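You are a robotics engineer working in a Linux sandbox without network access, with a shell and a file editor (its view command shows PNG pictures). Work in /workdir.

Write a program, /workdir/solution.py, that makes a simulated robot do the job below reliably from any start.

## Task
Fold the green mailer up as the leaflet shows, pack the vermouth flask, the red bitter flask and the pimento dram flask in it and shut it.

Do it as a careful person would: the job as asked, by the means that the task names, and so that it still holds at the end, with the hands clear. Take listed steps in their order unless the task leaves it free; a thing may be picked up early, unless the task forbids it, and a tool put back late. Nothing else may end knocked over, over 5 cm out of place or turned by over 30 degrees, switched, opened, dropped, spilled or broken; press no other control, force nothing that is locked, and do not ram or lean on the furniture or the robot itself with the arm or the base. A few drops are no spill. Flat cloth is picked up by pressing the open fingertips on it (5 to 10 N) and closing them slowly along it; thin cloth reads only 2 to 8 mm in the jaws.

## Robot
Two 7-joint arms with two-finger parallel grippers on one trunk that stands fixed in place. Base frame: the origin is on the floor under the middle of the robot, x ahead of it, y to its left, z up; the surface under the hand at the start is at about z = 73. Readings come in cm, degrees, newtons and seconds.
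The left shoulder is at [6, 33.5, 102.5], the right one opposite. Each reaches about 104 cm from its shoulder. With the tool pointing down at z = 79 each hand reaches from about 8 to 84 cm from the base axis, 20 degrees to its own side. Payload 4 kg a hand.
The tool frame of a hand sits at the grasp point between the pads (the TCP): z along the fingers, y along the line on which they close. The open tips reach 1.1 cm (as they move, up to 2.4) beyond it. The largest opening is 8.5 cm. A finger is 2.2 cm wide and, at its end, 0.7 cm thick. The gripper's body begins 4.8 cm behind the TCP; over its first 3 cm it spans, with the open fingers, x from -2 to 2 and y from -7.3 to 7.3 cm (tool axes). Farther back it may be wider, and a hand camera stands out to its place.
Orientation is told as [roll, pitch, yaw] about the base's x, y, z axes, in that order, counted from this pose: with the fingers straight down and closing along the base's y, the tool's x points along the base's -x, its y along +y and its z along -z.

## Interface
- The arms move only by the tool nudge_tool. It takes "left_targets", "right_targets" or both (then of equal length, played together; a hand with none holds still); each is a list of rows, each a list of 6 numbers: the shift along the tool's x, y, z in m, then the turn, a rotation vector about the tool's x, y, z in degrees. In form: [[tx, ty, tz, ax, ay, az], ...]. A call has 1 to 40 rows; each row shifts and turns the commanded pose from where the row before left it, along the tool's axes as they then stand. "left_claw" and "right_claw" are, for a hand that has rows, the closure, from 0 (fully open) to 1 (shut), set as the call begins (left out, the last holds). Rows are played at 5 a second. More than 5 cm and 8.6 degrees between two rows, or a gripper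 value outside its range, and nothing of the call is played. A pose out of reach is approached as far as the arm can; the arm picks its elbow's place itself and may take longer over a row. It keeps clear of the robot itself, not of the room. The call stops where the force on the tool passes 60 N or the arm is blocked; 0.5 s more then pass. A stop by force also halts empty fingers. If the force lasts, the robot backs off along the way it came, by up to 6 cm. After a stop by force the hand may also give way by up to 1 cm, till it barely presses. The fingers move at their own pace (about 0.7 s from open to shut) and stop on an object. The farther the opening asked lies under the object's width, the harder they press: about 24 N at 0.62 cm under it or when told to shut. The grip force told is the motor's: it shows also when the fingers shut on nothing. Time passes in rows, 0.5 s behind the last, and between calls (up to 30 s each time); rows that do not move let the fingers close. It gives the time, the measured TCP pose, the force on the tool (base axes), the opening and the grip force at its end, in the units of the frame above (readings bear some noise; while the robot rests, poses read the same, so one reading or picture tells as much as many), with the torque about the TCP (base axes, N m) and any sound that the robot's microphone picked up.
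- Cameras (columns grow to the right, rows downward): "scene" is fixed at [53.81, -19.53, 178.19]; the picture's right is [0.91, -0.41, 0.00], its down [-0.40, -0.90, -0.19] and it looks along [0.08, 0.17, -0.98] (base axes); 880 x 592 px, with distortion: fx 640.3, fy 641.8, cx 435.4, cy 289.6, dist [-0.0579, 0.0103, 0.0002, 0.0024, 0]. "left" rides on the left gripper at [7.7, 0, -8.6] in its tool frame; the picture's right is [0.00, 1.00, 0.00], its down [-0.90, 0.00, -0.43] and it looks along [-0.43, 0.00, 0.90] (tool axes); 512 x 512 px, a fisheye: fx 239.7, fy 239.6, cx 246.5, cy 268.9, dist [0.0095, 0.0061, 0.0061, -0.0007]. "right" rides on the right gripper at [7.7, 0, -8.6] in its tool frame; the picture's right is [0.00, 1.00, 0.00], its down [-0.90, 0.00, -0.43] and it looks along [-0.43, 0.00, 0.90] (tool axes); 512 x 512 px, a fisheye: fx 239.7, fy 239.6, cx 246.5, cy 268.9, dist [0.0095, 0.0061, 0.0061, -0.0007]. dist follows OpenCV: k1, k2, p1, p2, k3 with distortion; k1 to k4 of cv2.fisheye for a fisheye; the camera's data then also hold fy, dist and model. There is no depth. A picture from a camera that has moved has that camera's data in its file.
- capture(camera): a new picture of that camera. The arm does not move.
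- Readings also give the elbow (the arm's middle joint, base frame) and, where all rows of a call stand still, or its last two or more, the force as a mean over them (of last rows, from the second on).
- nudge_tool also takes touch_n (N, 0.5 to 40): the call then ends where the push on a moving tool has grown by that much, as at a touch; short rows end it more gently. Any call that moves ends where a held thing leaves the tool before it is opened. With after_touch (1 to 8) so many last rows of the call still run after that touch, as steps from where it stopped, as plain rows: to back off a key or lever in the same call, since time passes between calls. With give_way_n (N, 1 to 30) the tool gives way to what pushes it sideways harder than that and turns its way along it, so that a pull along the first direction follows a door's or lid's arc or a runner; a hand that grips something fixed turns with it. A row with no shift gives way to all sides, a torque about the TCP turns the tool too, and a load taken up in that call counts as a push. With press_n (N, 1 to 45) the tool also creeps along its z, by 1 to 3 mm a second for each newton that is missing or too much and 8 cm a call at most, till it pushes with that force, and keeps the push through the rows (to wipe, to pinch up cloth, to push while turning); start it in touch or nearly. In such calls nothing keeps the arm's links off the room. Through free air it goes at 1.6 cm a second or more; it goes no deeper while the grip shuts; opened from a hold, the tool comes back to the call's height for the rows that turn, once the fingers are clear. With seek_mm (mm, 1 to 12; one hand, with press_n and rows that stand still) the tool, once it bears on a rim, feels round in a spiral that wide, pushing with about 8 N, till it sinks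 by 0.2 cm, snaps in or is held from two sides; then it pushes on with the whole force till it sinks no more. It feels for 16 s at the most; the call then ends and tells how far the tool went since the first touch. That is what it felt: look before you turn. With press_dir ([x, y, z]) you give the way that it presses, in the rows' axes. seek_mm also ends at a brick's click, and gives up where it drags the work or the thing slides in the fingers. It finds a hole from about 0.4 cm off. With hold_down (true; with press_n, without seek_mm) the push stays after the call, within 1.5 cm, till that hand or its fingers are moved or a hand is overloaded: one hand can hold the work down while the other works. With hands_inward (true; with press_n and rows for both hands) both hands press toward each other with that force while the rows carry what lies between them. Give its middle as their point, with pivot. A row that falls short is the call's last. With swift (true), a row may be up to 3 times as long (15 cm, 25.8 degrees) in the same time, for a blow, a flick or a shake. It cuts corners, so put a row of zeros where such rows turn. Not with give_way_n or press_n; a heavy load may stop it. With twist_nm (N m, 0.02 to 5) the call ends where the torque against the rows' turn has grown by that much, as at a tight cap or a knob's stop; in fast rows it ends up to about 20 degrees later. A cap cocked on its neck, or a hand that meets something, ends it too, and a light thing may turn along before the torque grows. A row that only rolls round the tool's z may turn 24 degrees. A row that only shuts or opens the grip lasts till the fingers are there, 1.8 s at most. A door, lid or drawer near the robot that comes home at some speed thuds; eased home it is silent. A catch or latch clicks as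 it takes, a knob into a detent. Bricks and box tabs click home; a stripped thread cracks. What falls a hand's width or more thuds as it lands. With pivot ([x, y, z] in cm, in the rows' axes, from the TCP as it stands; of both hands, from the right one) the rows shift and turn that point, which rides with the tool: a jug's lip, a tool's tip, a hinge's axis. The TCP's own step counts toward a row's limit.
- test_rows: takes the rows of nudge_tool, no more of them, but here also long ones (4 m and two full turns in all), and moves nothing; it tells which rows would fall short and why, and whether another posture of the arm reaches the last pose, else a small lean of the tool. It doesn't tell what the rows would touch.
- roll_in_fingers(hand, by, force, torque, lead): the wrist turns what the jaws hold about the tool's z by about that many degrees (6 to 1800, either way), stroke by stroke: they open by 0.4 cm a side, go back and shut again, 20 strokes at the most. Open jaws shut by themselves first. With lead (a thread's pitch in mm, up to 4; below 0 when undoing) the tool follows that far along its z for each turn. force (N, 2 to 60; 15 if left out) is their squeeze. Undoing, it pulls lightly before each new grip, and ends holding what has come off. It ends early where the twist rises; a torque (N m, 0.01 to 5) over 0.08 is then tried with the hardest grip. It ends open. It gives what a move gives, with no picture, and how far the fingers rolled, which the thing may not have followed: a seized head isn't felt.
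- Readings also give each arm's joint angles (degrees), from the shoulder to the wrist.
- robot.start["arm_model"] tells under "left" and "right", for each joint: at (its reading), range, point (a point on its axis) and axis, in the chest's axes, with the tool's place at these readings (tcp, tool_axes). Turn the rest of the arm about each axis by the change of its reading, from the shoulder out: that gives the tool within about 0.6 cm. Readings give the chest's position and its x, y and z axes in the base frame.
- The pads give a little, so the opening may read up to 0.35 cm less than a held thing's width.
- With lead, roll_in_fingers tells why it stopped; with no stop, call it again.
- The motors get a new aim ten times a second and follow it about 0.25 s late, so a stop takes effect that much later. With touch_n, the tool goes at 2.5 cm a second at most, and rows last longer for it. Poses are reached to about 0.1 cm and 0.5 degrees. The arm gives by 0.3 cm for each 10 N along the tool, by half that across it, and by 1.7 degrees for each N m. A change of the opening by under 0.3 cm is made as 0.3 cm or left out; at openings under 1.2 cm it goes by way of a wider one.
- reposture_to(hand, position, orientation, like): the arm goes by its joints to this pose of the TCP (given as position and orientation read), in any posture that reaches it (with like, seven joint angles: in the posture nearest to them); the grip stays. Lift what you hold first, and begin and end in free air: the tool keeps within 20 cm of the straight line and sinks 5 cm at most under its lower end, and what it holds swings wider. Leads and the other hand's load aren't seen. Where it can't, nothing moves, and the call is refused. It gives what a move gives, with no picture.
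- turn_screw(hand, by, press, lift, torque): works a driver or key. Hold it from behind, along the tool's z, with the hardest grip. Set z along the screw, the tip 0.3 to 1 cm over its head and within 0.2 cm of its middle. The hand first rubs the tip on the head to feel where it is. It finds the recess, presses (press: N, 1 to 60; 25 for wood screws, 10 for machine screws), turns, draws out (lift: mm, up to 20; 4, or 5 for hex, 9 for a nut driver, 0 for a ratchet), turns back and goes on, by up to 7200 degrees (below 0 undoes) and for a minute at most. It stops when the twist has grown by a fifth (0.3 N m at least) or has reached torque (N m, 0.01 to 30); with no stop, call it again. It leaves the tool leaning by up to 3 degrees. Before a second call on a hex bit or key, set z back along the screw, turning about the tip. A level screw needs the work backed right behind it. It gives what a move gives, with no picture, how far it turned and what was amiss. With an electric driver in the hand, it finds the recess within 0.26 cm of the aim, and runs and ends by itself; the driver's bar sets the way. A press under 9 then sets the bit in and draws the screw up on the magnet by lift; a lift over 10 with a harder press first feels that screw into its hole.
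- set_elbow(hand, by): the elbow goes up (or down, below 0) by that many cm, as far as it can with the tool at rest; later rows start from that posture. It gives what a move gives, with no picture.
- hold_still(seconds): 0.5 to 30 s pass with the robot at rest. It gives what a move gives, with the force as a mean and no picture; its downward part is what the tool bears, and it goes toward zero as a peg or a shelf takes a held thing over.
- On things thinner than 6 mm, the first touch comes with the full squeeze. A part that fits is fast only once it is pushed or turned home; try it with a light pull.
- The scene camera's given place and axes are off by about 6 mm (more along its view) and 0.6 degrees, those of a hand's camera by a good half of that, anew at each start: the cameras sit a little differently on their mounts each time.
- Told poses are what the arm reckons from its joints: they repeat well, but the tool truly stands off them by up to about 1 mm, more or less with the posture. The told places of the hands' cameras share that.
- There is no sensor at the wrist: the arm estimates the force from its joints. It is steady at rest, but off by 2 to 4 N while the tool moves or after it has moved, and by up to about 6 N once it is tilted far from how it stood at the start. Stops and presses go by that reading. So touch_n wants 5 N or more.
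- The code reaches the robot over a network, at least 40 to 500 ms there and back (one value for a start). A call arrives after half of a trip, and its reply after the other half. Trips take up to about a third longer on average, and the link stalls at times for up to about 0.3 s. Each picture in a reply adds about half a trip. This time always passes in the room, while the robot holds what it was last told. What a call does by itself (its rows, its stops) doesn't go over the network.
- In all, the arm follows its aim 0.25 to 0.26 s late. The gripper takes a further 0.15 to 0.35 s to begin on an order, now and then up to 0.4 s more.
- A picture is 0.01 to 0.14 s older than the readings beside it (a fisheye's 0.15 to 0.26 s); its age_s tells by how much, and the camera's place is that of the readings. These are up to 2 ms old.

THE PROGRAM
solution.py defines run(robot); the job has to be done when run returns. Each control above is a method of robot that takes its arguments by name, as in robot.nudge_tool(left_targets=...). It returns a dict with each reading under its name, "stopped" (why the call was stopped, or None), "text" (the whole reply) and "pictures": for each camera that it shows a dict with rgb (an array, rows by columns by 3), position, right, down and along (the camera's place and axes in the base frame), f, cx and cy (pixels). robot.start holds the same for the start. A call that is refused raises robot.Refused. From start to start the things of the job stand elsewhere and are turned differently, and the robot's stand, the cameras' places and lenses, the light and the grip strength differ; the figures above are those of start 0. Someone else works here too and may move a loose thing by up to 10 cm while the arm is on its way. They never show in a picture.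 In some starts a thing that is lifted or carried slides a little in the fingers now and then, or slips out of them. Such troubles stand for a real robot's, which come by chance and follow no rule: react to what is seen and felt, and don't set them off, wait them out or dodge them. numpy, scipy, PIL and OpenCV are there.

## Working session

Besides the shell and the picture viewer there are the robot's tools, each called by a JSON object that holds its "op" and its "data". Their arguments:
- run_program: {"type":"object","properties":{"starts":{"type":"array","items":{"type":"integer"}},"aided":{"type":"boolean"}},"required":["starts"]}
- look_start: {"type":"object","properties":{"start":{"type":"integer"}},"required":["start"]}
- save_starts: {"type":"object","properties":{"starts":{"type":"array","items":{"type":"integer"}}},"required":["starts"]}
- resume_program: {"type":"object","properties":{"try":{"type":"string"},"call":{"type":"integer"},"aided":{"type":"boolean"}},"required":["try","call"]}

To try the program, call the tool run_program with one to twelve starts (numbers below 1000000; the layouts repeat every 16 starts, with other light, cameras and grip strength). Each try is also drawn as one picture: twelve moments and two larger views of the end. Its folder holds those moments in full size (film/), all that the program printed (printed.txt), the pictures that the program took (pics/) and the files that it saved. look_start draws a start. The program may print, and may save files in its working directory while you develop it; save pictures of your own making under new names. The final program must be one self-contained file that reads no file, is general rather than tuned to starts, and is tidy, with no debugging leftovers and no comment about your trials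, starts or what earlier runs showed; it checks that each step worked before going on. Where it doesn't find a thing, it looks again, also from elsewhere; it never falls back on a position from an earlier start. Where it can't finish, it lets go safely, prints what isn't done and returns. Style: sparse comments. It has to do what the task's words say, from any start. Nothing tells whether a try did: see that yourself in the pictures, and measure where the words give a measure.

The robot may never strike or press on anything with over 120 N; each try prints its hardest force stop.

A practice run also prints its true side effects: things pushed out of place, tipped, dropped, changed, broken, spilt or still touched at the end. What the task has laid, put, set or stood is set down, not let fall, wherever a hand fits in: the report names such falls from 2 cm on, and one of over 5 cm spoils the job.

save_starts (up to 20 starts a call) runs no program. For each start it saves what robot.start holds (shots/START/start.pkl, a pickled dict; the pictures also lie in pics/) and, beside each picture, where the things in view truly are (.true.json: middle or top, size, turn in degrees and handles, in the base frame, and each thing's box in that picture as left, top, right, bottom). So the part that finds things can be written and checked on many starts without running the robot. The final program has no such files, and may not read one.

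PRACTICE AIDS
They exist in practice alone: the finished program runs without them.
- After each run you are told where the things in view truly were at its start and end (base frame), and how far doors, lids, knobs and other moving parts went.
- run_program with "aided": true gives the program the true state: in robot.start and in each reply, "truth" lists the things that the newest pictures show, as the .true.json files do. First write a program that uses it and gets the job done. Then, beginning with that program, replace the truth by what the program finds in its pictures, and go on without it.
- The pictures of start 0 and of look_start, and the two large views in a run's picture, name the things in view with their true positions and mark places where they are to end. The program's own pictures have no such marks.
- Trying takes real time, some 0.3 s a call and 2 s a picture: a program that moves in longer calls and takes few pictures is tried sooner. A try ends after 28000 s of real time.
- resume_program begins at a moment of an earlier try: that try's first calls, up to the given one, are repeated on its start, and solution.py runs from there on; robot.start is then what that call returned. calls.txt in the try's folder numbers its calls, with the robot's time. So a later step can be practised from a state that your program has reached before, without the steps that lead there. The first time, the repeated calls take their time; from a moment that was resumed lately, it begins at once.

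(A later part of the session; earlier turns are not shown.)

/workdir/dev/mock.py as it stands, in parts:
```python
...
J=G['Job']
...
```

```bash
cd /workdir; sed -n 320,585p dev/p4_job.py
```

```text
        room = self.keep_out()
        for kind in sorted(self.flasks, key=lambda k: -self.flasks[k][1][1]):
            _, middle, heading = self.flasks[kind]
            column, row = cells(middle + np.outer((-2.3, 2.3), rot(Z, heading)[:, 0])).T
            if room[row, column].min() < 2.8:
                self.carry(kind, self.park)
        if gap(self.arms.pose(RIGHT), self.at_site(REST[RIGHT]))[0] > 2:
            self.stand_up(RIGHT, 20)
            self.rest_upright(RIGHT)

    # ------------------------------------------------------------ flasks

    def route(self, goal, middle=60):
        """A path for the upright right hand that keeps its camera off the raised lid."""
        path = self.arms.spin_to(RIGHT, goal, middle)
        if self.box["back"] > 40:
            for point, _ in path[:-1]:
                point[0] = max(point[0], CLEAR_OF_LID)
        return path

    def grip_pose(self, middle, heading, height=0.0):
        """The right hand on a flask whose cap points away from the hand's camera."""
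        point = middle + GRIP_AT * rot(Z, heading)[:, 0]
        point[2] = TABLE + GRIP_HEIGHT + height
        return self.arms.local(tip(point, rot(Z, heading - 90) @ CAM_FRONT, 4))

    def seek(self, kind):
        """Looks for a flask with all cameras, from several places."""
        for place in (None, (34, 4, 28), (22, 14, 28), (34, -6, 28), (10, -6, 30)):
            if place:
                self.arms.travel(RIGHT, self.arms.spin_to(RIGHT, self.at_site(tip(place, CAM_FRONT))), JAWS)
            found = find_flasks(self.views(), [kind])
            if found:
                self.flasks.update(found)
                return
            self.stand_up(RIGHT, 28)
        raise Failed(f"the {kind} flask is not found")

    def take(self, kind):
        arms = self.arms
        self.stand_up(RIGHT, 12)
        for _ in range(5):
            if kind not in self.flasks:
                self.seek(kind)
            _, middle, heading = self.flasks.pop(kind)
            above = self.grip_pose(middle, heading, 7)
            arms.travel(RIGHT, self.route(shifted(above, 3 * Z), 0) + [above] * 2, 6.6)
            plane = grid(middle + FLASK_TOP * Z, np.eye(3), (16, 16), 0.4)
            self.flasks.update(find_flasks([self.view("right")], [kind], plane))
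            if kind in self.flasks:
                distance, angle = gap(above, self.grip_pose(*self.flasks[kind][1:], 7))
                if distance < 1.5 and angle < 15:
                    break
        else:
            raise Failed(f"the {kind} flask is not where it was seen")
        grip = self.grip_pose(*self.flasks[kind][1:])
        arms.move(RIGHT, [shifted(grip, 2.2 * Z)])
        arms.move(RIGHT, [grip], step=1, touch_n=12)
        arms.move(RIGHT, [grip] * 4, 0)
        self.check_held()

    def holds_flask(self):
        return 3.4 < self.arms.width(RIGHT) < 4.4 and self.arms.reading(RIGHT, "grasp_force") > 8

    def check_held(self):
        if not self.holds_flask():
            raise Failed("the flask is not in the jaws")

    def haul(self, path):
        stopped = self.arms.play({RIGHT: path}, {}, resumes=0)
        self.check_held()
        if stopped:
            raise Failed(f"the right hand was {stopped}")
        self.arms.settle(RIGHT)

    def lift_flask(self):
        point, turn = self.arms.pose(RIGHT)
        near_walls = self.box["back"] > 40 and abs(point[0]) < 16 and abs(point[1]) < 12
        height = GRIP_HEIGHT + tip_depth(4) + (OVER_WALLS + CARD if near_walls else LOW)
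        self.haul([(np.array([*point[:2], height]), turn)])
        return height - GRIP_HEIGHT - tip_depth(4)

    def set_down(self, pose, width):
        """Lowers the flask from 2 cm above till it bears, and lets go."""
        arms = self.arms
        for force in (6, 14):
            arms.play({RIGHT: [shifted(pose, -0.7 * Z)]}, {}, step=0.4, resumes=0, touch_n=force)
            self.check_held()
            left = arms.pose(RIGHT)[0][2] - pose[0][2]
            if left < 0.5:
                break
        if left > 1.5:
            raise Failed("something lies under the flask")
        pose = arms.pose(RIGHT)
        arms.move(RIGHT, [pose] * 2, width)
        arms.travel(RIGHT, [shifted(pose, 10 * Z)])

    def park(self, kind):
        middle = self.arms.measured(RIGHT)[0]
        others = np.ones(ROOM.shape[:2], np.uint8)
        for other, (_, at, heading) in self.flasks.items():
            if other != kind:
                ends = cells(at + np.outer((-2.3, 2.3), rot(Z, heading)[:, 0]))
                cv2.line(others, tuple(ends[0]), tuple(ends[1]), 0)
        room = np.minimum.reduce([self.keep_out() - 4, clearance(others) - 8, clearance(self.table) - 4.5])
        room = cv2.erode(room, np.ones((1, 11), np.uint8))
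        reach = np.linalg.norm(ROOM[..., :2] - SHOULDER[RIGHT][:2], axis=2)
        room = np.minimum.reduce([room, reach - 29, 65 - reach, 10 - ROOM[..., 1]])
        cost = np.linalg.norm(ROOM - middle, axis=2) - 30 * np.minimum(room, 0) - 3 * np.minimum(room, 1.5)
        spot = ROOM[np.unravel_index(cost.argmin(), cost.shape)]
        goal = self.grip_pose(spot, 0)
        self.haul(self.route(shifted(goal, self.lift_flask() * Z)) + [shifted(goal, 2 * Z)])
        self.set_down(goal, 6)
        self.flasks[kind] = (1, spot, 0)

    def carry(self, kind, put):
        for _ in range(4):
            try:
                self.take(kind)
                return put(kind)
            except Failed as trouble:
                print(f"{kind} flask: {trouble}")
                self.flasks.pop(kind, None)
                if self.holds_flask():
                    self.park(kind)
                self.withdraw()
                self.look()
        raise Failed(f"could not move the {kind} flask")

    def slid_in_hand(self, kind):
        """How far the held flask sits from its due place, toward its cap."""
        point, turn = self.arms.measured(RIGHT)
        ahead = -turn[:, 0]
        middle = point - GRIP_AT * ahead - (tip_depth(4) + GRIP_HEIGHT) * Z
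        heading = math.degrees(math.atan2(ahead[1], ahead[0]))
        score, seen, _ = focus_flask(self.view("right"), kind, (0, middle, heading), 2)
        return (seen - middle) @ ahead if score > 0.7 else 0.0

    def stow(self, kind, x):
        goal = tip((x, PACK_Y + GRIP_AT, GRIP_HEIGHT + CARD), CAM_FRONT, 4)
        beside = shifted(goal, (CLEAR_OF_LID - x) * X - 2 * Y)
        self.haul(self.route(shifted(beside, (self.lift_flask() - CARD) * Z)))
        self.look()
        goal = shifted(goal, -np.clip(self.slid_in_hand(kind), -0.3, 1.5) * Y)
        self.haul([shifted(goal, (18 - x) * X - 2 * Y + LOW * Z), shifted(goal, (14 - x) * X - Y + OVER_WALLS * Z)]
                  + [shifted(goal, OVER_WALLS * Z)] * 2 + [shifted(goal, 2 * Z)])
        self.set_down(goal, 4.4)
        del self.flasks[kind]

    def spread(self, x):
        """Pushes two flasks apart to make room for the third."""
        between = tip((x, PACK_Y + BODY, CARD + 0.5), CAM_FRONT)
        self.arms.travel(RIGHT, [shifted(between, 7 * Z), shifted(between, 2.6 * Z)], 0)
        self.arms.move(RIGHT, [between], step=1, touch_n=12)
        self.arms.move(RIGHT, [between] * 4, 4.35)
        self.arms.travel(RIGHT, [shifted(between, 10 * Z)])

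    def packed(self):
        """Where across the box the flasks lie that are seen on its floor."""
        self.arms.travel(RIGHT, [tip((0, -1, 11), CAM_FRONT)] * 2, JAWS)
        plane = grid(self.arms.origin + (FLASK_TOP + CARD) * Z, np.eye(3), (13, 13), 0.4)
        found = find_flasks([self.view("right")], FLASKS, plane)
        places = {kind: self.arms.local((middle, np.eye(3)))[0] for kind, (_, middle, _) in found.items()}
        return {kind: x for kind, (x, y, _) in places.items() if abs(x) < 7.5 and abs(y) < 4}

    def pack(self):
        """Lays one flask to each side and the third between them."""
        self.keep_in_place()
        beside = tip((CLEAR_OF_LID, -2, 11), CAM_FRONT)
        self.arms.travel(RIGHT, [tip((18, -3, 14), CAM_FRONT)])
        for _ in range(9):
            inside = self.packed()
            print(inside)
            if len(inside) == len(FLASKS):
                return self.rest(RIGHT, tip((16, -3, 13), CAM_FRONT))
            xs = sorted(inside.values())
            if len(xs) == 2 and xs[1] - xs[0] < 10.4:
                self.spread(np.clip(np.mean(xs), -3, 3))
                continue
            x = np.mean(xs) if len(xs) == 2 else -3.8 * np.sign(xs[0]) if xs else -3.8
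            self.arms.travel(RIGHT, [beside])
            self.carry(next(kind for kind in FLASKS if kind not in inside), lambda kind: self.stow(kind, x))
        raise Failed("could not pack the flasks")

    # ------------------------------------------------------------ folding

    def lift_edge(self, s, turn, crease, out, length, first, top, bite, width=5.0, push=None):
        """Lifts a flat flap: one fingertip rubs its edge up a little, the other slips under it."""
        along, span = np.cross(Z, out), width + 0.7

        def pose(edge, rubber, under, tilt=0):
            """The edge's height, and each fingertip's height and depth past the edge."""
            reach, slope = math.sqrt(length**2 - edge**2), math.tan(math.radians(tilt))
            a, b = (crease + out * (reach - depth - (edge - z) * slope) + Z * z + along * side * span / 2
                    for side, (z, depth) in ((-1, rubber), (1, under)))
            y, z = unit(b - a), rot(along, tilt) @ -Z
            z = unit(z - y * (z @ y))
            y *= np.sign(y @ turn[:, 1])
            x = np.cross(y, z)
            return tip((a + b) / 2 + 1.1 * x * np.sign(x @ out), np.column_stack([x, y, z]), width)

        low = -0.05
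        self.arms.travel(s, [pose(0, (z, -0.5), (z, -0.9)) for z in (6, 2)], width)
        self.arms.move(s, [pose(0, (z, depth), (z, depth - 0.4))
                           for z, depth in ((0.4, -0.5), (low, -0.3), (low, 0))])
        path = [pose(0, (low, bite), (low, -0.4))] * (3 if push else 2)
        path += [pose(z, (z, bite), (low, -0.4)) for z in (first / 2, first, first)]
        path += [pose(first, (first, a), (low, b)) for a, b in ((bite, 0), (bite, bite), (-0.3, bite))]
        for angle in np.linspace(math.degrees(math.asin(first / length)), top, 11)[1:]:
            edge = length * cos_sin(angle)[1]
            z = edge - np.interp(angle, (25, 45), (first, max(first, 1.3)))
            depth = bite * np.interp(angle, (15, 35), (1, 0.2))
            path.append(pose(edge, (z, np.interp(angle, (15, 30), (-0.3, depth))), (z, depth),
                             np.interp(z, (0.1, 1.2), (0, 15))))
        if push:
            self.arms.move(s, path, press_n=push, press_dir=[*map(float, turn.T @ -out)])
            path = [self.arms.pose(s)]
        else:
            self.arms.move(s, path)
            path = [pose(z, (z - 1.3, 0), (z - 1.3, 0), 15)
                    for z in length * np.sin(np.radians(np.linspace(top, 17, 4)[1:]))]
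        self.arms.travel(s, path + [shifted(path[-1], 3 * out)])

    def to_front(self):
        self.arms.travel(RIGHT, [tip((20, -8, 19), CAM_IN[RIGHT]), tip((12, -14, 12), CAM_BACK)])

    def from_front(self):
        self.rest(RIGHT, shifted(self.arms.pose(RIGHT), 12 * Z), tip((18, -9, 19), CAM_IN[RIGHT]))

    def break_back_crease(self, attempt):
        """Lifting the base against the held back wall leaves the lid standing off the table."""
        self.pin(LEFT, 4, 8.6, lean(LEFT, 35, CAM_IN[LEFT]))
        self.to_front()
        self.lift_edge(RIGHT, CAM_BACK, np.array([5, 5.9, 0]), -Y, 17.3, 1.6, 52,
                       (0.5, 0.8, 0.3)[attempt])
        self.arms.let_up(LEFT)
        self.from_front()
        self.rest(LEFT, shifted(self.arms.pose(LEFT), 14 * Z))

    def fold_back_wall(self, attempt):
        turn = lean(RIGHT, 55, CAM_IN[RIGHT])

        def behind(angle, radius=18.0, x=6.0):
            cos, sin = cos_sin(angle)
            off = np.interp(angle, (0, 60, 90, 180), (2.7, 2, 1.25, 1.2))
            return tip((x, 5.9 + radius * cos + off * sin, 0.15 + radius * sin - off * cos), turn)

        if self.box["back"] < 10:
            self.break_back_crease(attempt)
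        self.pin(LEFT, -8.3, -4.3, lean(LEFT, 58, CAM_IN[LEFT]), 14, {"back": 17})
        if self.box["back"] < 10:
            raise Failed("the lid has not come off the table")
        start = max(self.box["back"] - 4, 11)
        entry = behind(start, 19, 11)
        self.arms.travel(RIGHT, [shifted(entry, 10 * Z + 10 * X), shifted(entry, 2 * X + 0.5 * Z), entry], 0)
        self.arms.move(RIGHT, [behind(a, np.interp(a, (13, 40), (19, 18)), np.interp(a, (13, 40), (7, 6)))
                               for a in np.arange(start, 143, 8)] + [behind(143)])
        self.arms.wait(8)
        self.arms.move(RIGHT, [behind(a) for a in np.linspace(140, 55, 12)])
        self.rest(RIGHT, shifted(self.arms.pose(RIGHT), 16 * X + 2 * Y + 3 * Z))
        self.unpin(LEFT, np.array([-8, 0, 4]))

    def fold_front_wall(self, attempt):
        turn = rot(X, 8) @ lean(RIGHT, 10, CAM_BACK)

        def pushing(angle):
```

```bash
cd /workdir; cat dev/p1_geom.py dev/p3_arms.py
```

```text
"""Folds the mailer blank into a box, packs the three flasks in it and shuts it.

Lengths are in cm and angles in degrees. The mailer's frame has its origin on the table under
the middle of the base panel, Y toward the lid and X to the right as seen from the front wall.
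"""
import math

import cv2
import numpy as np
from scipy.optimize import least_squares
from scipy.spatial.transform import Rotation

X, Y, Z = np.eye(3)
LEFT, RIGHT = -1, 1
SIDE = {LEFT: "left", RIGHT: "right"}
TABLE = 73.0
CARD = 0.3


class Failed(Exception):
    """A step did not work."""


def unit(v):
    return np.asarray(v, float) / np.linalg.norm(v)


def rot(axis, angle):
    return cv2.Rodrigues(unit(axis) * math.radians(angle))[0]


def rotvec(turn):
    return Rotation.from_matrix(turn).as_rotvec(degrees=True)


def wrap(angle):
    return (angle + 180) % 360 - 180


def cos_sin(angle):
    return math.cos(math.radians(angle)), math.sin(math.radians(angle))


# ---------------------------------------------------------------- the mailer

def mirrored(half):
    return half + [(-x, y) for x, y in reversed(half)]


def cutting_pattern():
    """Each panel's parent, a point on its crease, the way it extends and its corners."""
    panels = {
        "base": (None, None, None, mirrored([(9.8, -5.9), (9.8, 5.9)])),
        "front": ("base", (0, -5.9), -Y, mirrored(
            [(0, -10.2), (0.8, -10.55), (1.15, -11.35), (9.5, -11.35), (9.5, -5.9)])),
        "back": ("base", (0, 5.9), Y, mirrored([(9.5, 5.9), (9.5, 11.4)])),
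        "lid": ("back", (0, 11.4), Y, mirrored([(8.7, 11.4), (8.7, 22.85)])),
        "tuck": ("lid", (0, 22.85), Y, mirrored(
            [(8.15, 22.85), (8.15, 25.8), (7.85, 26.7), (7.2, 27.35), (6.2, 27.65)])),
    }
    ear = [(9.5, 6.25), (14.95, 6.25), (14.95, 9.55), (12.6, 10.95), (9.5, 11.15)]
    for s, side in SIDE.items():
        for name, parent, corners in (
            ("front ear", "front", [(x, -y) for x, y in ear]),
            ("back ear", "back", ear),
            ("outer", "base", [(9.8, -6), (15.35, -6), (15.35, 6), (9.8, 6)]),
            ("top", side + " outer", [(15.35, -5.6), (16, -5.6), (16, 5.6), (15.35, 5.6)]),
            ("inner", side + " top", [(16, -5.55), (21.35, -5.25), (21.35, 5.25), (16, 5.55)]),
            ("wing", "lid", [(8.7, 11.65), (9.8, 12.05), (10.8, 12.85), (11.7, 13.85),
                             (13.2, 16.4), (13.25, 20.55), (8.7, 22.15)]),
        ):
            corners = [(s * x, y) for x, y in corners]
            panels[f"{side} {name}"] = (parent, corners[0], s * X, corners)
    return panels


def rim_points(corners, step=0.7):
    """Points all round a panel, anticlockwise."""
    ring = np.array(corners, float)
    if cv2.contourArea(ring.astype(np.float32), oriented=True) < 0:
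        ring = ring[::-1]
    points = np.vstack([np.linspace(a, b, math.ceil(np.linalg.norm(b - a) / step), endpoint=False)
                        for a, b in zip(ring, np.roll(ring, -1, axis=0))])
    return np.column_stack([points, np.full(len(points), CARD / 2)])


PANELS = cutting_pattern()
RIMS = {name: rim_points(panel[3]) for name, panel in PANELS.items()}
RIM_ENDS = np.cumsum([len(rim) for rim in RIMS.values()])
FLAT = {name: 0.0 for name in PANELS if name != "base"}


def frame_of(state):
    return np.array([state["x"], state["y"], TABLE]), rot(Z, state["yaw"])


def rims_of(state):
    """Rim points and their panels' normals in the base frame, for a pose and crease angles."""
    poses = {"base": frame_of(state)}
    for name in FLAT:
        parent, crease, way, _ = PANELS[name]
        shift, turn = poses[parent]
        crease = np.array([*crease, CARD / 2])
        fold = rot((way[1], -way[0], 0), state[name])
        poses[name] = shift + turn @ (crease - fold @ crease), turn @ fold
    points = np.vstack([RIMS[n] @ poses[n][1].T + poses[n][0] for n in PANELS])
    normals = np.repeat([poses[n][1][:, 2] for n in PANELS], np.diff(RIM_ENDS, prepend=0), axis=0)
    return points, normals


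# ---------------------------------------------------------------- the arms

JAWS = 8.5
SHOULDER = {s: np.array([6.0, -33.5 * s, 102.5]) for s in SIDE}

POSTURE = [-10, 25, -45, 85, 18, 78, 145]

# Upright hands in the mailer's frame, named by where the hand's camera sticks out.
CAM_FRONT = np.column_stack([-Y, -X, -Z])
CAM_BACK = rot(Z, 180) @ CAM_FRONT
CAM_IN = {s: rot(Z, -90 * s) @ CAM_FRONT for s in SIDE}


def lean(s, angle, turn):
    """The hand leaning out to its own side."""
    return rot(Y, s * angle) @ turn


def tip_depth(width):
    return math.sqrt(5.7**2 - (width / 2 - 0.6) ** 2) - 3.28


def tip(point, turn, width=0.0):
    """The pose that puts the middle between the fingertips at this point."""
    return np.asarray(point, float) - turn[:, 2] * tip_depth(width), turn


def shifted(pose, by):
    return pose[0] + by, pose[1]


def gap(a, b):
    return np.linalg.norm(a[0] - b[0]), np.linalg.norm(rotvec(a[1].T @ b[1]))


class Arms:
    """Moves the hands through poses given in the mailer's frame."""

    def __init__(self, robot):
        self.robot, self.reply = robot, robot.start
        self.origin, self.turn = np.zeros(3), np.eye(3)
        self.aim = {s: self.measured(s) for s in SIDE}
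        self.clicks = 0

    def reading(self, s, name):
        return self.reply[f"{SIDE[s]}_{name}"]

    def measured(self, s):
        turn = Rotation.from_euler("xyz", self.reading(s, "orientation"), degrees=True).as_matrix()
        return np.array(self.reading(s, "position"), float), turn @ np.diag([-1.0, 1.0, -1.0])

    def width(self, s):
        return self.reading(s, "gripper_width")

    def local(self, pose):
        return self.turn.T @ (pose[0] - self.origin), self.turn.T @ pose[1]

    def pose(self, s):
        return self.local(self.aim[s])

    def note(self, reply):
        self.reply = reply
        self.clicks += sum(line.count("click") for line in reply["text"].splitlines()
                           if line.startswith("heard"))
        return reply["stopped"] or ""

    def wait(self, seconds):
        self.note(self.robot.hold_still(seconds=seconds))

    def fill_in(self, s, path, step):
        poses, last = [], self.aim[s]
        for point, turn in path:
            goal = self.origin + self.turn @ point, self.turn @ turn
            distance, angle = gap(last, goal)
            count = max(1, math.ceil(max(distance / step, angle / 8) - 1e-6))
            spin = np.radians(rotvec(last[1].T @ goal[1]))
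            poses += [(last[0] + t * (goal[0] - last[0]), last[1] @ cv2.Rodrigues(t * spin)[0])
                      for t in np.arange(1, count + 1) / count]
            last = goal
        return poses

    def play(self, paths, widths, step=4.0, resumes=4, **options):
        """Plays a path for each hand together and gives why it was stopped, if it was."""
        poses = {s: self.fill_in(s, path, step) for s, path in paths.items()}
        count = max(len(p) for p in poses.values())
        poses = {s: p + p[-1:] * (count - len(p)) for s, p in poses.items()}
        options.update({SIDE[s] + "_claw": 1 - w / JAWS for s, w in widths.items() if w is not None})
        done = 0
        while done < count:
            part = {s: p[done:done + 40] for s, p in poses.items()}
            for s in part:
                options[SIDE[s] + "_targets"] = [
                    [*map(float, a[1].T @ (b[0] - a[0]) / 100), *map(float, rotvec(a[1].T @ b[1]))]
                    for a, b in zip([self.aim[s]] + part[s], part[s])]
                self.aim[s] = part[s][-1]
            stopped = self.note(self.robot.nudge_tool(**options))
            if stopped or "press_n" in options:
                self.aim.update({s: self.measured(s) for s in part})
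            if not stopped:
                done += 40
            elif "held thing left" in stopped and "press_n" not in options and resumes:
                # Card that springs off a finger is told as a lost load: go on from here.
                resumes -= 1
                misses = [[np.dot(gap(self.aim[s], pose), (1, 0.3)) for pose in part[s]] for s in part]
                done += int(np.argmin(np.sum(misses, axis=0)))
                if any(max(np.divide(gap(self.aim[s], poses[s][done]), (4.9, 8.5))) > 1 for s in part):
                    return stopped
            else:
                return stopped
        return ""

    def move_both(self, paths, width=None, **options):
        stopped = self.play(paths, dict.fromkeys(paths, width), **options)
        if stopped and "held thing left" not in stopped:
            raise Failed(f"a hand was {stopped}")

    def move(self, s, path, width=None, **options):
        self.move_both({s: path}, width, **options)

    def settle(self, s):
        """In free air the hand stands where it is aimed; a press may have shifted that aim."""
        distance, angle = gap(self.aim[s], self.measured(s))
        if distance > 0.15 or angle > 0.7:
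            self.aim[s] = self.measured(s)
        if distance > 2.5:
            raise Failed(f"the {SIDE[s]} hand fell short")

    def travel_both(self, paths, width=None):
        self.move_both(paths, width)
        for s in paths:
            self.settle(s)

    def travel(self, s, path, width=None):
        self.travel_both({s: path}, width)

    def reposture(self, s):
        """Brings the arm, high over the table, into the posture that all paths reckon with."""
        place = np.array([42.0, -26.0 * s, 108.0])
        self.play({s: [self.local((place, self.aim[s][1]))]}, {})
        try:
            self.note(self.robot.reposture_to(hand=SIDE[s], position=place.tolist(),
                                              orientation=[0, 0, 0], like=POSTURE))
        except self.robot.Refused as refusal:
            print(refusal)
        self.aim[s] = self.measured(s)

    def spin_to(self, s, pose, middle=60):
        """A path between upright poses that leaves the last joint within half a turn of middle."""
        start = self.pose(s)
        change = (pose[1] @ start[1].T)[:2, 0]
        change = math.degrees(math.atan2(change[1], change[0]))
        here, there = (self.origin + self.turn @ p[0] - SHOULDER[s] for p in (start, pose))
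        swing = math.degrees(math.atan2(there[1], there[0]) - math.atan2(here[1], here[0]))
        joint = self.reading(s, "joint angles")[6] + s * (change - swing)
        change -= s * 360 * round((joint - middle) / 360)
        return [(start[0] + t * (pose[0] - start[0]), rot(Z, t * change) @ start[1])
                for t in (0.2, 0.4, 0.6, 0.8)] + [pose]

    def press(self, s, pose, force, rows=5, **options):
        self.move(s, [pose] * rows, press_n=force, press_dir=[*map(float, -pose[1][2])], **options)

    def let_up(self, s):
        """Ends a press."""
        self.move(s, [shifted(self.pose(s), Z)])
        self.aim[s] = self.measured(s)
```

```bash
cd /workdir; cat dev/p2_vision.py
```

```text
# ---------------------------------------------------------------- pictures

def sample(image, pixels):
    pixels = pixels.astype(np.float32)
    return cv2.remap(image, pixels[..., 0], pixels[..., 1], cv2.INTER_LINEAR)


class View:
    """A picture, with its pixels told apart as green card, wood or neither."""

    def __init__(self, camera, picture, mounts):
        self.camera, self.picture, self.mounts = camera, picture, mounts
        self.place = np.array(picture["position"], float)
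        self.axes = np.column_stack([picture[k] for k in ("right", "down", "along")])
        rgb = cv2.GaussianBlur(np.asarray(picture["rgb"], np.float32), (0, 0), 0.7)
        red, green, blue = np.moveaxis(np.log(rgb + 5), 2, 0)
        self.colour = np.dstack([0.35 * green, red - green, blue - green])
        warm, light = red - blue, rgb[..., 1]
        self.green = np.where(warm < 0.95, np.clip((2 * green - red - blue) / 0.66, 0, 1), 0)
        wood_warm = np.percentile(warm[(light > 55) & (self.green < 0.3)], 70)
        wood = (warm > 0.62 * wood_warm) & (warm < wood_warm + 0.3) & (self.green < 0.4)
        self.wood = (wood & (light > 0.36 * np.median(light[wood & (light > 55)]))).astype(np.float32)
        self.votes = (self.green > 0.5) - self.wood

    def project(self, points):
        mount = self.mounts[self.camera]
        local = ((points - self.place) @ self.axes - mount[:3]) @ cv2.Rodrigues(np.radians(mount[3:]))[0]
        x, y, z = np.moveaxis(local, -1, 0)
        k = self.picture["dist"]
        if self.picture["model"] == "fisheye":
            r = np.hypot(x, y) + 1e-9
            t = np.minimum(np.arctan2(r, z), 1.5)
            t = t * (1 + t**2 * (k[0] + t**2 * (k[1] + t**2 * (k[2] + t**2 * k[3]))))
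            u, v = x * t / r, y * t / r
        else:
            a, b = x / z, y / z
            q = a * a + b * b
            gain = 1 + q * (k[0] + q * (k[1] + q * k[4]))
            u = a * gain + 2 * k[2] * a * b + k[3] * (q + 2 * a * a)
            v = b * gain + 2 * k[3] * a * b + k[2] * (q + 2 * b * b)
        p = self.picture
        return np.stack([p["f"] * u + p["cx"], p["fy"] * v + p["cy"]], -1)

    def faces(self, rims):
        """Which face of the card each rim point shows to the camera."""
        points, normals = rims
        return np.sign(np.einsum("ij,ij->i", self.place - points, normals))[:, None]

    def outline(self, rims, faces):
        return self.project(rims[0] + rims[1] * faces * CARD / 2)

    def silhouette(self, pixels):
        mask = np.zeros(self.green.shape, np.uint8)
        for ring in np.split(np.rint(pixels * 8).astype(np.int32), RIM_ENDS[:-1]):
            cv2.fillPoly(mask, [ring], 1, shift=3)
        return mask

    def agreement(self, rims):
        """Green less wood under the model, in square cm."""
        mask = self.silhouette(self.outline(rims, self.faces(rims)))
        scale = np.linalg.norm(rims[0][:RIM_ENDS[0]].mean(0) - self.place) / self.picture["f"]
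        return cv2.mean(self.votes, mask)[0] * cv2.countNonZero(mask) * scale**2

    def edges(self, rims, reach):
        """Pairs points of the model's silhouette with the nearest edge from green to wood."""
        faces = self.faces(rims)
        pixels = self.outline(rims, faces)
        mask = self.silhouette(pixels).astype(np.float32)
        ahead = np.vstack([np.roll(ring, -1, 0) - np.roll(ring, 1, 0)
                           for ring in np.split(pixels, RIM_ENDS[:-1])])
        out = ahead[:, ::-1] * (-1, 1) * faces / (np.linalg.norm(ahead, axis=1, keepdims=True) + 1e-9)
        steps = np.arange(-reach - 3, reach + 3.1, 0.5)
        lines = pixels[:, None] + steps[None, :, None] * out[:, None]
        covered, middle = sample(mask, lines), len(steps) // 2
        on_edge = (covered[:, middle + 4:middle + 7].max(1) < 0.1) & (covered[:, middle - 5] > 0.9)
        green, wood = sample(self.green, lines), sample(self.wood, lines)
        inside, outside = green[:, :-11], green[:, 11:]
        level = (inside + outside) / 2
        before, after = green[:, 5:-6] - level, green[:, 6:-5] - level
        found = (inside > 0.55) & (wood[:, 11:] > 0.9) & (before >= 0) & (after < 0)
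        offset = np.where(found, steps[5:-6] + 0.5 * before / np.maximum(before - after, 1e-6), 99)
        offset = offset[np.arange(len(offset)), np.abs(offset).argmin(1)]
        paired = on_edge & (offset < 99)
        wrong = (wood[:, middle - 6] > 0.9) | (green[:, middle + 6] > 0.7)
        return {"index": np.flatnonzero(paired), "faces": faces[paired], "out": out[paired],
                "target": (pixels + offset[:, None] * out)[paired],
                "close": int(np.sum(on_edge & (np.abs(offset) < 2))),
                "wrong": int(np.sum(on_edge & wrong & (np.abs(offset) >= 2)))}


def agreement(views, state):
    rims = rims_of(state)
    return sum(view.agreement(rims) for view in views)


def search(views, state, spans, rounds=3):
    """Coarse fit: tries each free value over its span in turn, then ever nearer."""
    best = agreement(views, state)
    for scale in 0.4 ** np.arange(rounds):
        for name, span in spans.items():
            middle = state[name]
            for change in (0.25, -0.25, 0.5, -0.5, 0.75, -0.75, 1, -1):
                trial = {**state, name: middle + change * span * scale}
                score = agreement(views, trial)
                if score > best + 0.3 and max(trial["front"], trial["back"]) < 94:
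                    state, best = trial, score
    return state


def relocate(views, state):
    """Coarse fit of the pose after the mailer has been moved."""
    shifts = np.arange(-12, 13, 3)
    guesses = [{**state, "x": state["x"] + dx, "y": state["y"] + dy, "yaw": state["yaw"] + turn}
               for dx in shifts for dy in shifts for turn in (0, -20, 20)]
    return search(views, max(guesses, key=lambda guess: agreement(views, guess)),
                  {"x": 3, "y": 3, "yaw": 16}, rounds=4)


def refine(views, state, spreads, calibrate=False):
    """Fine fit to the edges, also of the cameras' mounts if asked. Gives the state and its support."""
    names, mounts = list(spreads), views[0].mounts
    cameras = sorted({view.camera for view in views}) if calibrate else []
    start = np.array([state[n] for n in names] + [0.0] * 6 * len(cameras))
    spread = np.array([spreads[n] for n in names] + [0.3] * 6 * len(cameras))

    def unpack(values):
        for i, camera in enumerate(cameras):
            mounts[camera] = values[len(names) + 6 * i:][:6].copy()
        return {**state, **dict(zip(names, values))}

    def residuals(values):
        points, normals = rims_of(unpack(values))
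        errors = np.concatenate([
            np.sum((view.outline((points[p["index"]], normals[p["index"]]), p["faces"])
                    - p["target"]) * p["out"], axis=1) for view, p in zip(views, pairs)])
        errors = errors / (1 + (errors / tolerance) ** 2) ** 0.4
        return np.concatenate([errors, (values - start) / spread])

    values = np.concatenate([start[:len(names)], *(mounts[c] for c in cameras)])
    for reach, tolerance in ((9, 4.0), (5, 2.0), (3, 1.0), (3, 1.0)):
        rims = rims_of(unpack(values))
        pairs = [view.edges(rims, reach) for view in views]
        values = least_squares(residuals, values, x_scale=spread, max_nfev=6).x
    close, wrong = (sum(p[key] for p in pairs) for key in ("close", "wrong"))
    return unpack(values), close / (close + wrong + 10)


def grid(origin, turn, half, step):
    """Points of a plane as an image; columns run along its x, rows along its y."""
    xs, ys = (np.arange(-h, h + step / 2, step) for h in half)
    return origin + xs[None, :, None] * turn[:, 0] + ys[:, None, None] * turn[:, 1]


ROOM = grid(np.array([52.0, 8.0, TABLE]), np.eye(3), (46, 62), 0.5)


def table_map(views, layer):
    return np.max([sample(getattr(view, layer), view.project(ROOM)) for view in views], axis=0)


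def find_blank(views):
    green = cv2.morphologyEx((table_map(views, "green") > 0.6).astype(np.uint8), cv2.MORPH_OPEN,
                             np.ones((9, 9), np.uint8))
    count, labels, stats, _ = cv2.connectedComponentsWithStats(green)
    if count < 2:
        return None, 0
    middle = ROOM[labels == 1 + stats[1:, cv2.CC_STAT_AREA].argmax()].mean(0)
    guesses = []
    for yaw in range(-270, 90, 10):
        x, y, _ = middle - rot(Z, yaw) @ (4.3 * Y)
        guesses.append({**FLAT, "x": x, "y": y, "yaw": yaw})
    guesses.sort(key=lambda state: -agreement(views, state))
    found = [search(views, state, {"x": 4, "y": 4, "yaw": 10}) for state in guesses[:4]]
    best = max(found, key=lambda state: agreement(views, state))
    return refine(views, best, {"x": 3, "y": 3, "yaw": 10}, calibrate=True)


# Glass, paper, and band with cap, as View.colour gives them relative to the paper.
FLASKS = {
    "vermouth": ((-0.35, 0.15, -0.1), (0, 0, 0), (-0.2, -0.5, -0.33)),
    "red bitter": ((-0.38, 0.38, -0.08), (0, 0, 0), (-0.35, 0.9, -0.05)),
    "pimento dram": ((-0.32, 0.2, -0.15), (0, 0, 0), (-0.05, 0.18, -0.85)),
}
FLASK_TOP = 2.2
BODY = -1.15


def flask_pattern(heading, step):
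    """Where a lying flask shows glass, paper and its own colour; its cap points to heading."""
    plane = grid(np.zeros(3), np.eye(3), (step * round(4.8 / step),) * 2, step) @ rot(Z, heading)
    along, across = plane[..., 0], np.abs(plane[..., 1])

    def patch(half, low, high):
        return (across <= half) & (along >= low) & (along <= high)

    colour = (patch(1.4, -0.35, 1.15) & ~patch(0.5, -0.3, 0.9)) | patch(0.7, 2.9, 4.05)
    return patch(1.95, -4.15, 1.9) & ~patch(1.6, -3.75, 1.35), patch(1.4, -3.05, -0.65), colour


def match_flasks(view, plane, headings, kinds):
    """Best (score, middle, heading) for each kind of flask whose top lies in this plane."""
    step = np.linalg.norm(plane[0, 1] - plane[0, 0])
    image = sample(view.colour, view.project(plane))
    power = np.sum(image**2, axis=2)
    best = {kind: (0.0, None, 0.0) for kind in kinds}
    for heading in headings:
        parts = np.array(flask_pattern(heading, step), np.float32)
        areas = parts.sum((1, 2))
        sums = np.array([cv2.filter2D(image, -1, part) for part in parts])
        spread = cv2.filter2D(power, -1, parts.sum(0)) - np.sum(sums.sum(0) ** 2, axis=2) / areas.sum()
        for kind in kinds:
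            look = np.array(FLASKS[kind], np.float32)
            look -= areas @ look / areas.sum()
            contrast = float(areas @ np.sum(look**2, axis=1))
            shared = np.einsum("pijc,pc->ij", sums, look)
            score = shared / np.sqrt(contrast * np.maximum(spread, 0.45 * contrast))
            at = np.unravel_index(score.argmax(), score.shape)
            if score[at] > best[kind][0]:
                best[kind] = (float(score[at]), plane[at] - FLASK_TOP * Z, float(heading))
    return best


def focus_flask(view, kind, found, reach=1.5):
    """Sharpens a rough find."""
    _, middle, heading = found
    plane = grid(middle + FLASK_TOP * Z, np.eye(3), (5 + reach,) * 2, 0.125)
    return match_flasks(view, plane, heading + np.arange(-15, 16, 2.5), [kind])[kind]


def find_flasks(views, kinds, plane=None):
    if plane is None:
        plane = grid(np.array([50.0, 0.0, TABLE + FLASK_TOP]), np.eye(3), (36, 52), 0.4)
    best = {}
    for view in views:
        for kind, found in match_flasks(view, plane, range(0, 360, 15), kinds).items():
            found = focus_flask(view, kind, found)
            if found[0] > best.get(kind, (0.78,))[0]:
                best[kind] = found
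    return best


def cells(points):
    """Column and row of points of the table in ROOM."""
    return np.rint((points[..., :2] - ROOM[0, 0, :2]) / 0.5).astype(np.int32)


def footprint(state):
    mask = np.zeros(ROOM.shape[:2], np.uint8)
    for ring in np.split(cells(rims_of(state)[0]), RIM_ENDS[:-1]):
        cv2.fillPoly(mask, [ring], 1)
    return mask


def open_table(views, state):
    """Where the table is bare or under the blank, without holes of a flask's size."""
    bare = cv2.morphologyEx((table_map(views, "wood") > 0.6).astype(np.uint8), cv2.MORPH_OPEN,
                            np.ones((5, 5), np.uint8))
    bare = cv2.morphologyEx(bare | footprint(state), cv2.MORPH_CLOSE, np.ones((17, 17), np.uint8))
    labels = cv2.connectedComponents(bare)[1]
    column, row = cells(frame_of(state)[0])
    return (labels == labels[row, column]).astype(np.uint8)


def clearance(mask):
    """Distance in cm from each cell to the nearest cell outside the mask."""
    return 0.5 * cv2.distanceTransform(mask.astype(np.uint8), cv2.DIST_L2, 5)
```

```bash
cd /workdir; cat dev/mock.py dev/mock_extra.py dev/debug.py dev/build.py dev/show.sh dev/ed.py
```

```text
# plumbing check without the simulator
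import sys,pickle,numpy as np,os
from scipy.spatial.transform import Rotation as Ro
os.chdir('/tmp');G={};exec(open('/workdir/solution.py').read(),G)
class R:
    class Refused(Exception): pass
    def __init__(s,k):
        s.start=pickle.load(open(f'/workdir/shots/{k}/start.pkl','rb'));s.r=dict(s.start);s.r.update(stopped=None,text='');s.rows=0;s.calls=0
    def nudge_tool(s,**k):
        r=s.r=dict(s.r);s.calls+=1
        for h in('left','right'):
            if h+'_targets' not in k: continue
            T=Ro.from_euler('xyz',r[h+'_orientation'],degrees=True).as_matrix()@np.diag([-1,1,-1.]);p=np.array(r[h+'_position'],float)
            assert 1<=len(k[h+'_targets'])<=40
            for row in k[h+'_targets']:
                assert np.linalg.norm(row[:3])<=.05 and np.linalg.norm(row[3:])<=8.6,row
                p=p+T@row[:3]*100;T=T@Ro.from_rotvec(row[3:],degrees=True).as_matrix()
            r[h+'_position']=list(p);r[h+'_orientation']=list(Ro.from_matrix(T@np.diag([-1,1,-1.])).as_euler('xyz',degrees=True))
            if h+'_claw' in k: assert 0<=k[h+'_claw']<=1; r[h+'_gripper_width']=8.5*(1-k[h+'_claw'])
        s.rows+=len(k[h+'_targets'] if h+'_targets' in k else k['left_targets']);r['time']=s.rows/5+s.calls*.8
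        return r
    def reposture_to(s,hand,position,orientation,like): s.r={**s.r,hand+'_position':position,hand+'_orientation':orientation,hand+'_joint angles':like};return s.r
    def hold_still(s,seconds): s.rows+=5*seconds;return s.r
    def capture(s,camera): return {**s.r,'pictures':s.start['pictures']}
J=G['Job']
def look(self,*g):
    if g: self.adopt({**self.box,**g[0]})
    return 0
J.look=look;J.calibrate=lambda s:None;J.check_held=lambda s:None
exec(open('/workdir/dev/mock_extra.py').read())
r=R(int(sys.argv[1]));G['run'](r);print(r.calls,'calls',r.r.get('time'))
_p=J.packed;_k=[{},{'vermouth':-3.8},{'vermouth':-3.8,'red bitter':3.8},{'vermouth':-5.9,'red bitter':5.9},dict.fromkeys(G['FLASKS'],0)]
J.packed=lambda s:(_p(s),_k.pop(0))[1]
J.watch_flasks=lambda s:None


# ================= DEV ONLY
import pickle, sys, traceback
SHORT={'front':'F','back':'B','lid':'L','tuck':'T'}
TRUE={'front':'front wall','back':'back wall','lid':'lid','tuck':'tuck flap'}
for _s in ('left','right'):
    for _a,_b,_c in (('front ear','front ear','fe'),('back ear','back ear','be'),('outer','outer wall','o'),('top','wall top','t'),('inner','inner wall','i'),('wing','lid wing','w')):
        SHORT[f'{_s} {_a}']=_s[0]+_c;TRUE[f'{_s} {_a}']=f'{_s} {_b}'
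class Dev:
    def __init__(s,robot):
        s.time=0;s.r=robot;s.start=robot.start;s.Refused=robot.Refused;s.n=N0;s.log=open('log.txt','w');s.T={};s.seen={};s.shown={};s.job=None;s.upd(robot.start);s.pics=[];s.looks=open('looks.pkl','wb')
    def upd(s,r):
        t={x['name']:x for x in r.get('truth',[])};s.T.update(t);s.seen.update(t)
    def P(s,*a): print(*a,file=s.log,flush=True)
    def angles(s,T): return {k:T['green mailer '+v]['now'] for k,v in TRUE.items() if 'green mailer '+v in T}
    def changes(s):
        o=[]
        for k,v in s.angles(s.T).items():
            if abs(v-s.shown.get(k,0))>=2.5: s.shown[k]=v;o.append('%s=%.0f'%(SHORT[k],v))
        for k,t in s.T.items():
            if k=='green mailer' or 'flask' in k:
                v=np.array([*t['centre'],t['yaw'],t.get('tilt',0)],float)
                if k not in s.shown or np.max(np.abs(v-s.shown[k])/(.35,.35,.5,2,4))>1:
                    s.shown[k]=v;o.append('%s(%.1f,%.1f,%.1f y%.0f t%.0f)'%(k[0].upper() if 'flask' in k else 'box',*v))
        return ' '.join(o)
    def __getattr__(s,name):
        def call(**k):
            r=getattr(s.r,name)(**k);s.n+=1;s.upd(r)
            f=sys._getframe(1)
            while f and (f.f_locals.get('self').__class__.__name__=='Arms' or f.f_code.co_name in('view','views','haul','<listcomp>','<lambda>','rest')): f=f.f_back
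            o='%d %s:%d'%(s.n,f.f_code.co_name,f.f_lineno)
            if name=='capture':
                s.pics.append((k['camera'],s.n));c=s.changes()
                if c: s.P(o,'cap',c)
                return r
            a=s.job.arms
            for h in ('left','right'):
                if h+'_targets' in k:
                    o+=' %s %.1f,%.1f,%.1f f%.0f,%.0f,%.0f w%.1f'%(h[0],*(a.turn.T@(r[h+'_position']-a.origin)),*(a.turn.T@r[h+'_ft_force']),r[h+'_gripper_width'])
                    if r[h+'_grasp_force']>12 and r[h+'_gripper_width']>0.2: o+=' g%.0f'%r[h+'_grasp_force']
            ex=[l for l in r['text'].split('\n') if not l.startswith(('left_','right_','time','chest','left joints','right joints','stopped'))]
            st=r['stopped'] or ''
            st='TOUCH' if 'as much as was asked' in st else 'LEFT' if 'held thing left' in st else 'STOP '+st if st else ''
            if any('reach' in l for l in ex) or name=='reposture_to': ex=[[round(x) for x in r[h+'_joint angles']] for h in('left','right')]+ex
            s.P(o,'|',s.changes(),st,*ex);s.time=r['time']
            return r
        return call
    def report(s,tag,*extra):
        j=s.job;m=s.seen.get('green mailer');o='## %s n=%d t=%.0f sup %.2f'%(tag,s.n,s.time,getattr(j,'support',0))
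        if m and j.box: o+=' err %.2f,%.2f,%.1f'%(j.box['x']-m['centre'][0],j.box['y']-m['centre'][1],wrap(j.box['yaw']-m['yaw']))
        A=s.angles(s.seen)
        if j.box: o+=' '+' '.join('%s %.0f/%s'%(SHORT[k],j.box[k],'%.0f'%A[k] if k in A else '?') for k in SHORT if (abs(j.box[k]-A[k])>4 if k in A else False) or any(k in g for g in extra))
        s.P(o)
        pickle.dump(dict(tag=tag,n=s.n,pics=s.pics,truth=s.seen,guesses=extra,box=j.box,site=j.site,mounts=dict(j.mounts),flasks=dict(j.flasks),table=j.table,aim=dict(j.arms.aim)),s.looks);s.looks.flush()
        s.pics=[];s.seen={}
def _wrap(name):
    f=getattr(Job,name)
    def g(self,*a):
        self.robot.seen={} if name!='survey' else self.robot.seen
        try: return f(self,*a)
        finally: self.robot.report(name,*a)
    setattr(Job,name,g)
for _n in ('look','survey','calibrate'): _wrap(_n)
def run(robot):
    global print
    d=Dev(robot);job=d.job=Job(d);_p=print
    def print(*a,**k):
        if k: _p(*a,**k)
        else: _p('>>',*a,file=d.log,flush=True)
    if STATE:
        st=pickle.loads(STATE);job.mounts.update(st['mounts']);job.site=st['site'];job.flasks=st['flasks'];job.table=st['table'];job.adopt(st['box']);job.seen=[]
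    try:
        if CUSTOM: CUSTOM(job)
        for i,step in list(enumerate(job.steps()))[FIRST:LAST]:
            d.P('==== step',i,'from call',d.n,*[[round(x) for x in job.arms.reading(h,'joint angles')] for h in(-1,1)]);step()
            if i==0: d.P('site',job.site)
        d.P('==== END at',d.n)
    except Exception as e:
        d.P('==== FAILED',repr(e),traceback.format_exc()[-700:] if not isinstance(e,Failed) else '')
        try: job.withdraw()
        except Exception as e: d.P(repr(e))
#!/usr/bin/env python3
# build.py [final] | [first last] [run_dir call] [custom.py]
import sys,pickle,glob
a=sys.argv[1:];D='/workdir/dev/'
src=''.join(open(D+f).read() for f in ('p1_geom.py','p2_vision.py','p3_arms.py','p4_job.py'))
if a[:1]!=['final']:
    first,last=(int(a[0]),int(a[1])) if a else (0,99);state=None;n0=0;custom='CUSTOM=None\n'
    if len(a)>3:
        n0=int(a[3]);f=open(glob.glob('/workdir/runs/'+a[2]+'*')[0]+'/looks.pkl','rb');L=[]
        try:
            while True: L.append(pickle.load(f))
        except EOFError: pass
        st=[l for l in L if l['n']<=n0][-1];st.pop('truth');state=pickle.dumps(st)
    if len(a)>4: custom=open(D+a[4]).read()
    src+=open(D+'debug.py').read()+f'FIRST,LAST,N0={first},{last},{n0}\nSTATE={state!r}\n'+custom
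open('/workdir/solution.py','w').write(src);compile(src,'solution.py','exec');print(len(src.split('\n')),'lines')
#!/bin/bash
# usage: show.sh RUN [grep -E pattern] [tail n]
cd /workdir
for d in runs/$1*; do echo "--- $d"; grep -E "${2:-.}" $d/log.txt | tail -${3:-400} | cut -c1-${W:-190}; done
import re
class Ed:
    def __init__(s,f): s.f='/workdir/dev/'+f;s.s=open(s.f).read()
    def rep(s,a,b,n=1):
        assert s.s.count(a)>=1,('missing',a[:80]); assert n==0 or s.s.count(a)==n,('count',s.s.count(a),a[:80]); s.s=s.s.replace(a,b);return s
    def fn(s,name,new):
        m=re.search(r'^( *)def '+name+r'\(.*?(?=^\1(?:def|class|#) |^\S|\Z)',s.s,re.S|re.M) if False else None
        L=s.s.split('\n');i=[k for k,l in enumerate(L) if re.match(r'(    )?def '+name+r'\(',l)];assert len(i)==1,(name,i);i=i[0]
        ind=len(L[i])-len(L[i].lstrip());j=i+1
        while j<len(L) and (not L[j].strip() or len(L[j])-len(L[j].lstrip())>ind): j+=1
        k=j
        while not L[k-1].strip(): k-=1
        if new: L[i:k]=new.strip('\n').split('\n')
        else: L[i:j]=[]
        s.s='\n'.join(L);return s
    def save(s): open(s.f,'w').write(s.s)
```

```bash
cd /workdir; cat >> dev/mock_extra.py <<'EOF'
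_sn=J.snap_tabs
def _snap(s,side):
    _sn(s,side);s.snapped.add(side)
J.snap_tabs=_snap
EOF
python3 dev/build.py 0 99; time python3 dev/mock.py 0; grep -E "====|>>" /tmp/log.txt | cut -c1-200; tail -30 /tmp/log.txt | cut -c1-160
```

```text
1507 lines
279 calls 695.0
==== step 0 from call 0 [-3, 22, -26, 80, 10, 80, 157] [-5, 31, -40, 80, 20, 76, 144]
==== step 1 from call 38 [-10, 25, -45, 85, 18, 78, 145] [-10, 25, -45, 85, 18, 78, 145]
==== step 2 from call 57 [-10, 25, -45, 85, 18, 78, 145] [-10, 25, -45, 85, 18, 78, 145]
==== step 3 from call 72 [-10, 25, -45, 85, 18, 78, 145] [-10, 25, -45, 85, 18, 78, 145]
==== step 4 from call 87 [-10, 25, -45, 85, 18, 78, 145] [-10, 25, -45, 85, 18, 78, 145]
==== step 5 from call 102 [-10, 25, -45, 85, 18, 78, 145] [-10, 25, -45, 85, 18, 78, 145]
==== step 6 from call 159 [-10, 25, -45, 85, 18, 78, 145] [-10, 25, -45, 85, 18, 78, 145]
==== step 7 from call 207 [-10, 25, -45, 85, 18, 78, 145] [-10, 25, -45, 85, 18, 78, 145]
>> {}
>> {'vermouth': -3.8}
>> {'vermouth': -3.8, 'red bitter': 3.8}
>> {'vermouth': -5.9, 'red bitter': 5.9}
>> {'vermouth': 0, 'red bitter': 0, 'pimento dram': 0}
==== step 8 from call 266 [-10, 25, -45, 85, 18, 78, 145] [-10, 25, -45, 85, 18, 78, 145]
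==== step 9 from call 274 [-10, 25, -45, 85, 18, 78, 145] [-10, 25, -45, 85, 18, 78, 145]
==== step 10 from call 282 [-10, 25, -45, 85, 18, 78, 145] [-10, 25, -45, 85, 18, 78, 145]
==== step 11 from call 293 [-10, 25, -45, 85, 18, 78, 145] [-10, 25, -45, 85, 18, 78, 145]
==== END at 309
==== step 10 from call 282 [-10, 25, -45, 85, 18, 78, 145] [-10, 25, -45, 85, 18, 78, 145]
283 pin_wall:1277 l -10.6,-2.5,8.6 f0,0,0 w0.0 |   
284 pin_wall:1279 l -10.6,-2.5,8.2 f0,0,0 w0.0 |   
285 fold_tuck:1314 r 7.7,6.3,20.7 f0,0,0 w5.1 |   
286 fold_tuck:1316 r 7.7,6.3,20.7 f0,0,0 w0.0 |   
287 fold_tuck:1317 r 7.7,3.1,15.4 f0,0,0 w0.0 |   
288 fold_tuck:1318 |   
289 fold_tuck:1319 r 7.7,2.7,18.2 f0,0,0 w0.0 |   
290 fold_tuck:1320 r 7.7,2.7,18.2 f0,0,0 w2.1 |   
291 fold_tuck:1321 r 21.7,-2.4,22.6 f0,0,0 w2.1 |   
292 unpin:787 l -10.6,-2.5,9.2 f0,0,0 w0.0 |   
293 unpin:788 l -21.7,-2.4,22.6 f0,0,0 w0.0 |   
==== step 11 from call 293 [-10, 25, -45, 85, 18, 78, 145] [-10, 25, -45, 85, 18, 78, 145]
294 pin_wall:1277 l -10.6,-2.5,8.6 f0,0,0 w0.0 |   
295 pin_wall:1279 l -10.6,-2.5,8.2 f0,0,0 w0.0 |   
296 shut_lid:1341 r 2.0,2.8,15.7 f0,0,0 w8.5 |   
297 shut_lid:1342 r 2.0,-5.0,12.9 f0,0,0 w8.5 |   
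298 shut_lid:1344 l -10.6,-2.5,9.2 f0,0,0 w0.0 |   
299 shut_lid:1345 l -16.6,-2.5,12.2 f0,0,0 w0.0 |   
300 shut_lid:1346 l 0.9,9.4,5.4 f0,0,0 w0.0 |   
301 shut_lid:1347 l 0.9,8.2,5.4 f0,0,0 w0.0 |   
302 shut_lid:1349 r 2.0,-4.3,14.1 f0,0,0 w6.7 |   
303 shut_lid:1349 r 2.0,-3.8,14.8 f0,0,0 w5.0 |   
304 shut_lid:1351 r 2.0,-1.9,8.7 f0,0,0 w5.0 |   
305 shut_lid:1353 r 2.0,-5.2,8.3 f0,0,0 w5.0 |   
306 shut_lid:1354 r 2.0,-5.2,7.5 f0,0,0 w5.0 |   
307 shut_lid:1355 l -17.1,10.9,13.4 f0,0,0 w0.0 |   
308 shut_lid:1356 r 21.7,-2.4,22.6 f0,0,0 w5.0 |   
309 shut_lid:1357 l -21.7,-2.4,22.6 f0,0,0 w0.0 |   
==== END at 309
real	0m9.216s
user	0m9.592s
sys	0m0.119s
```

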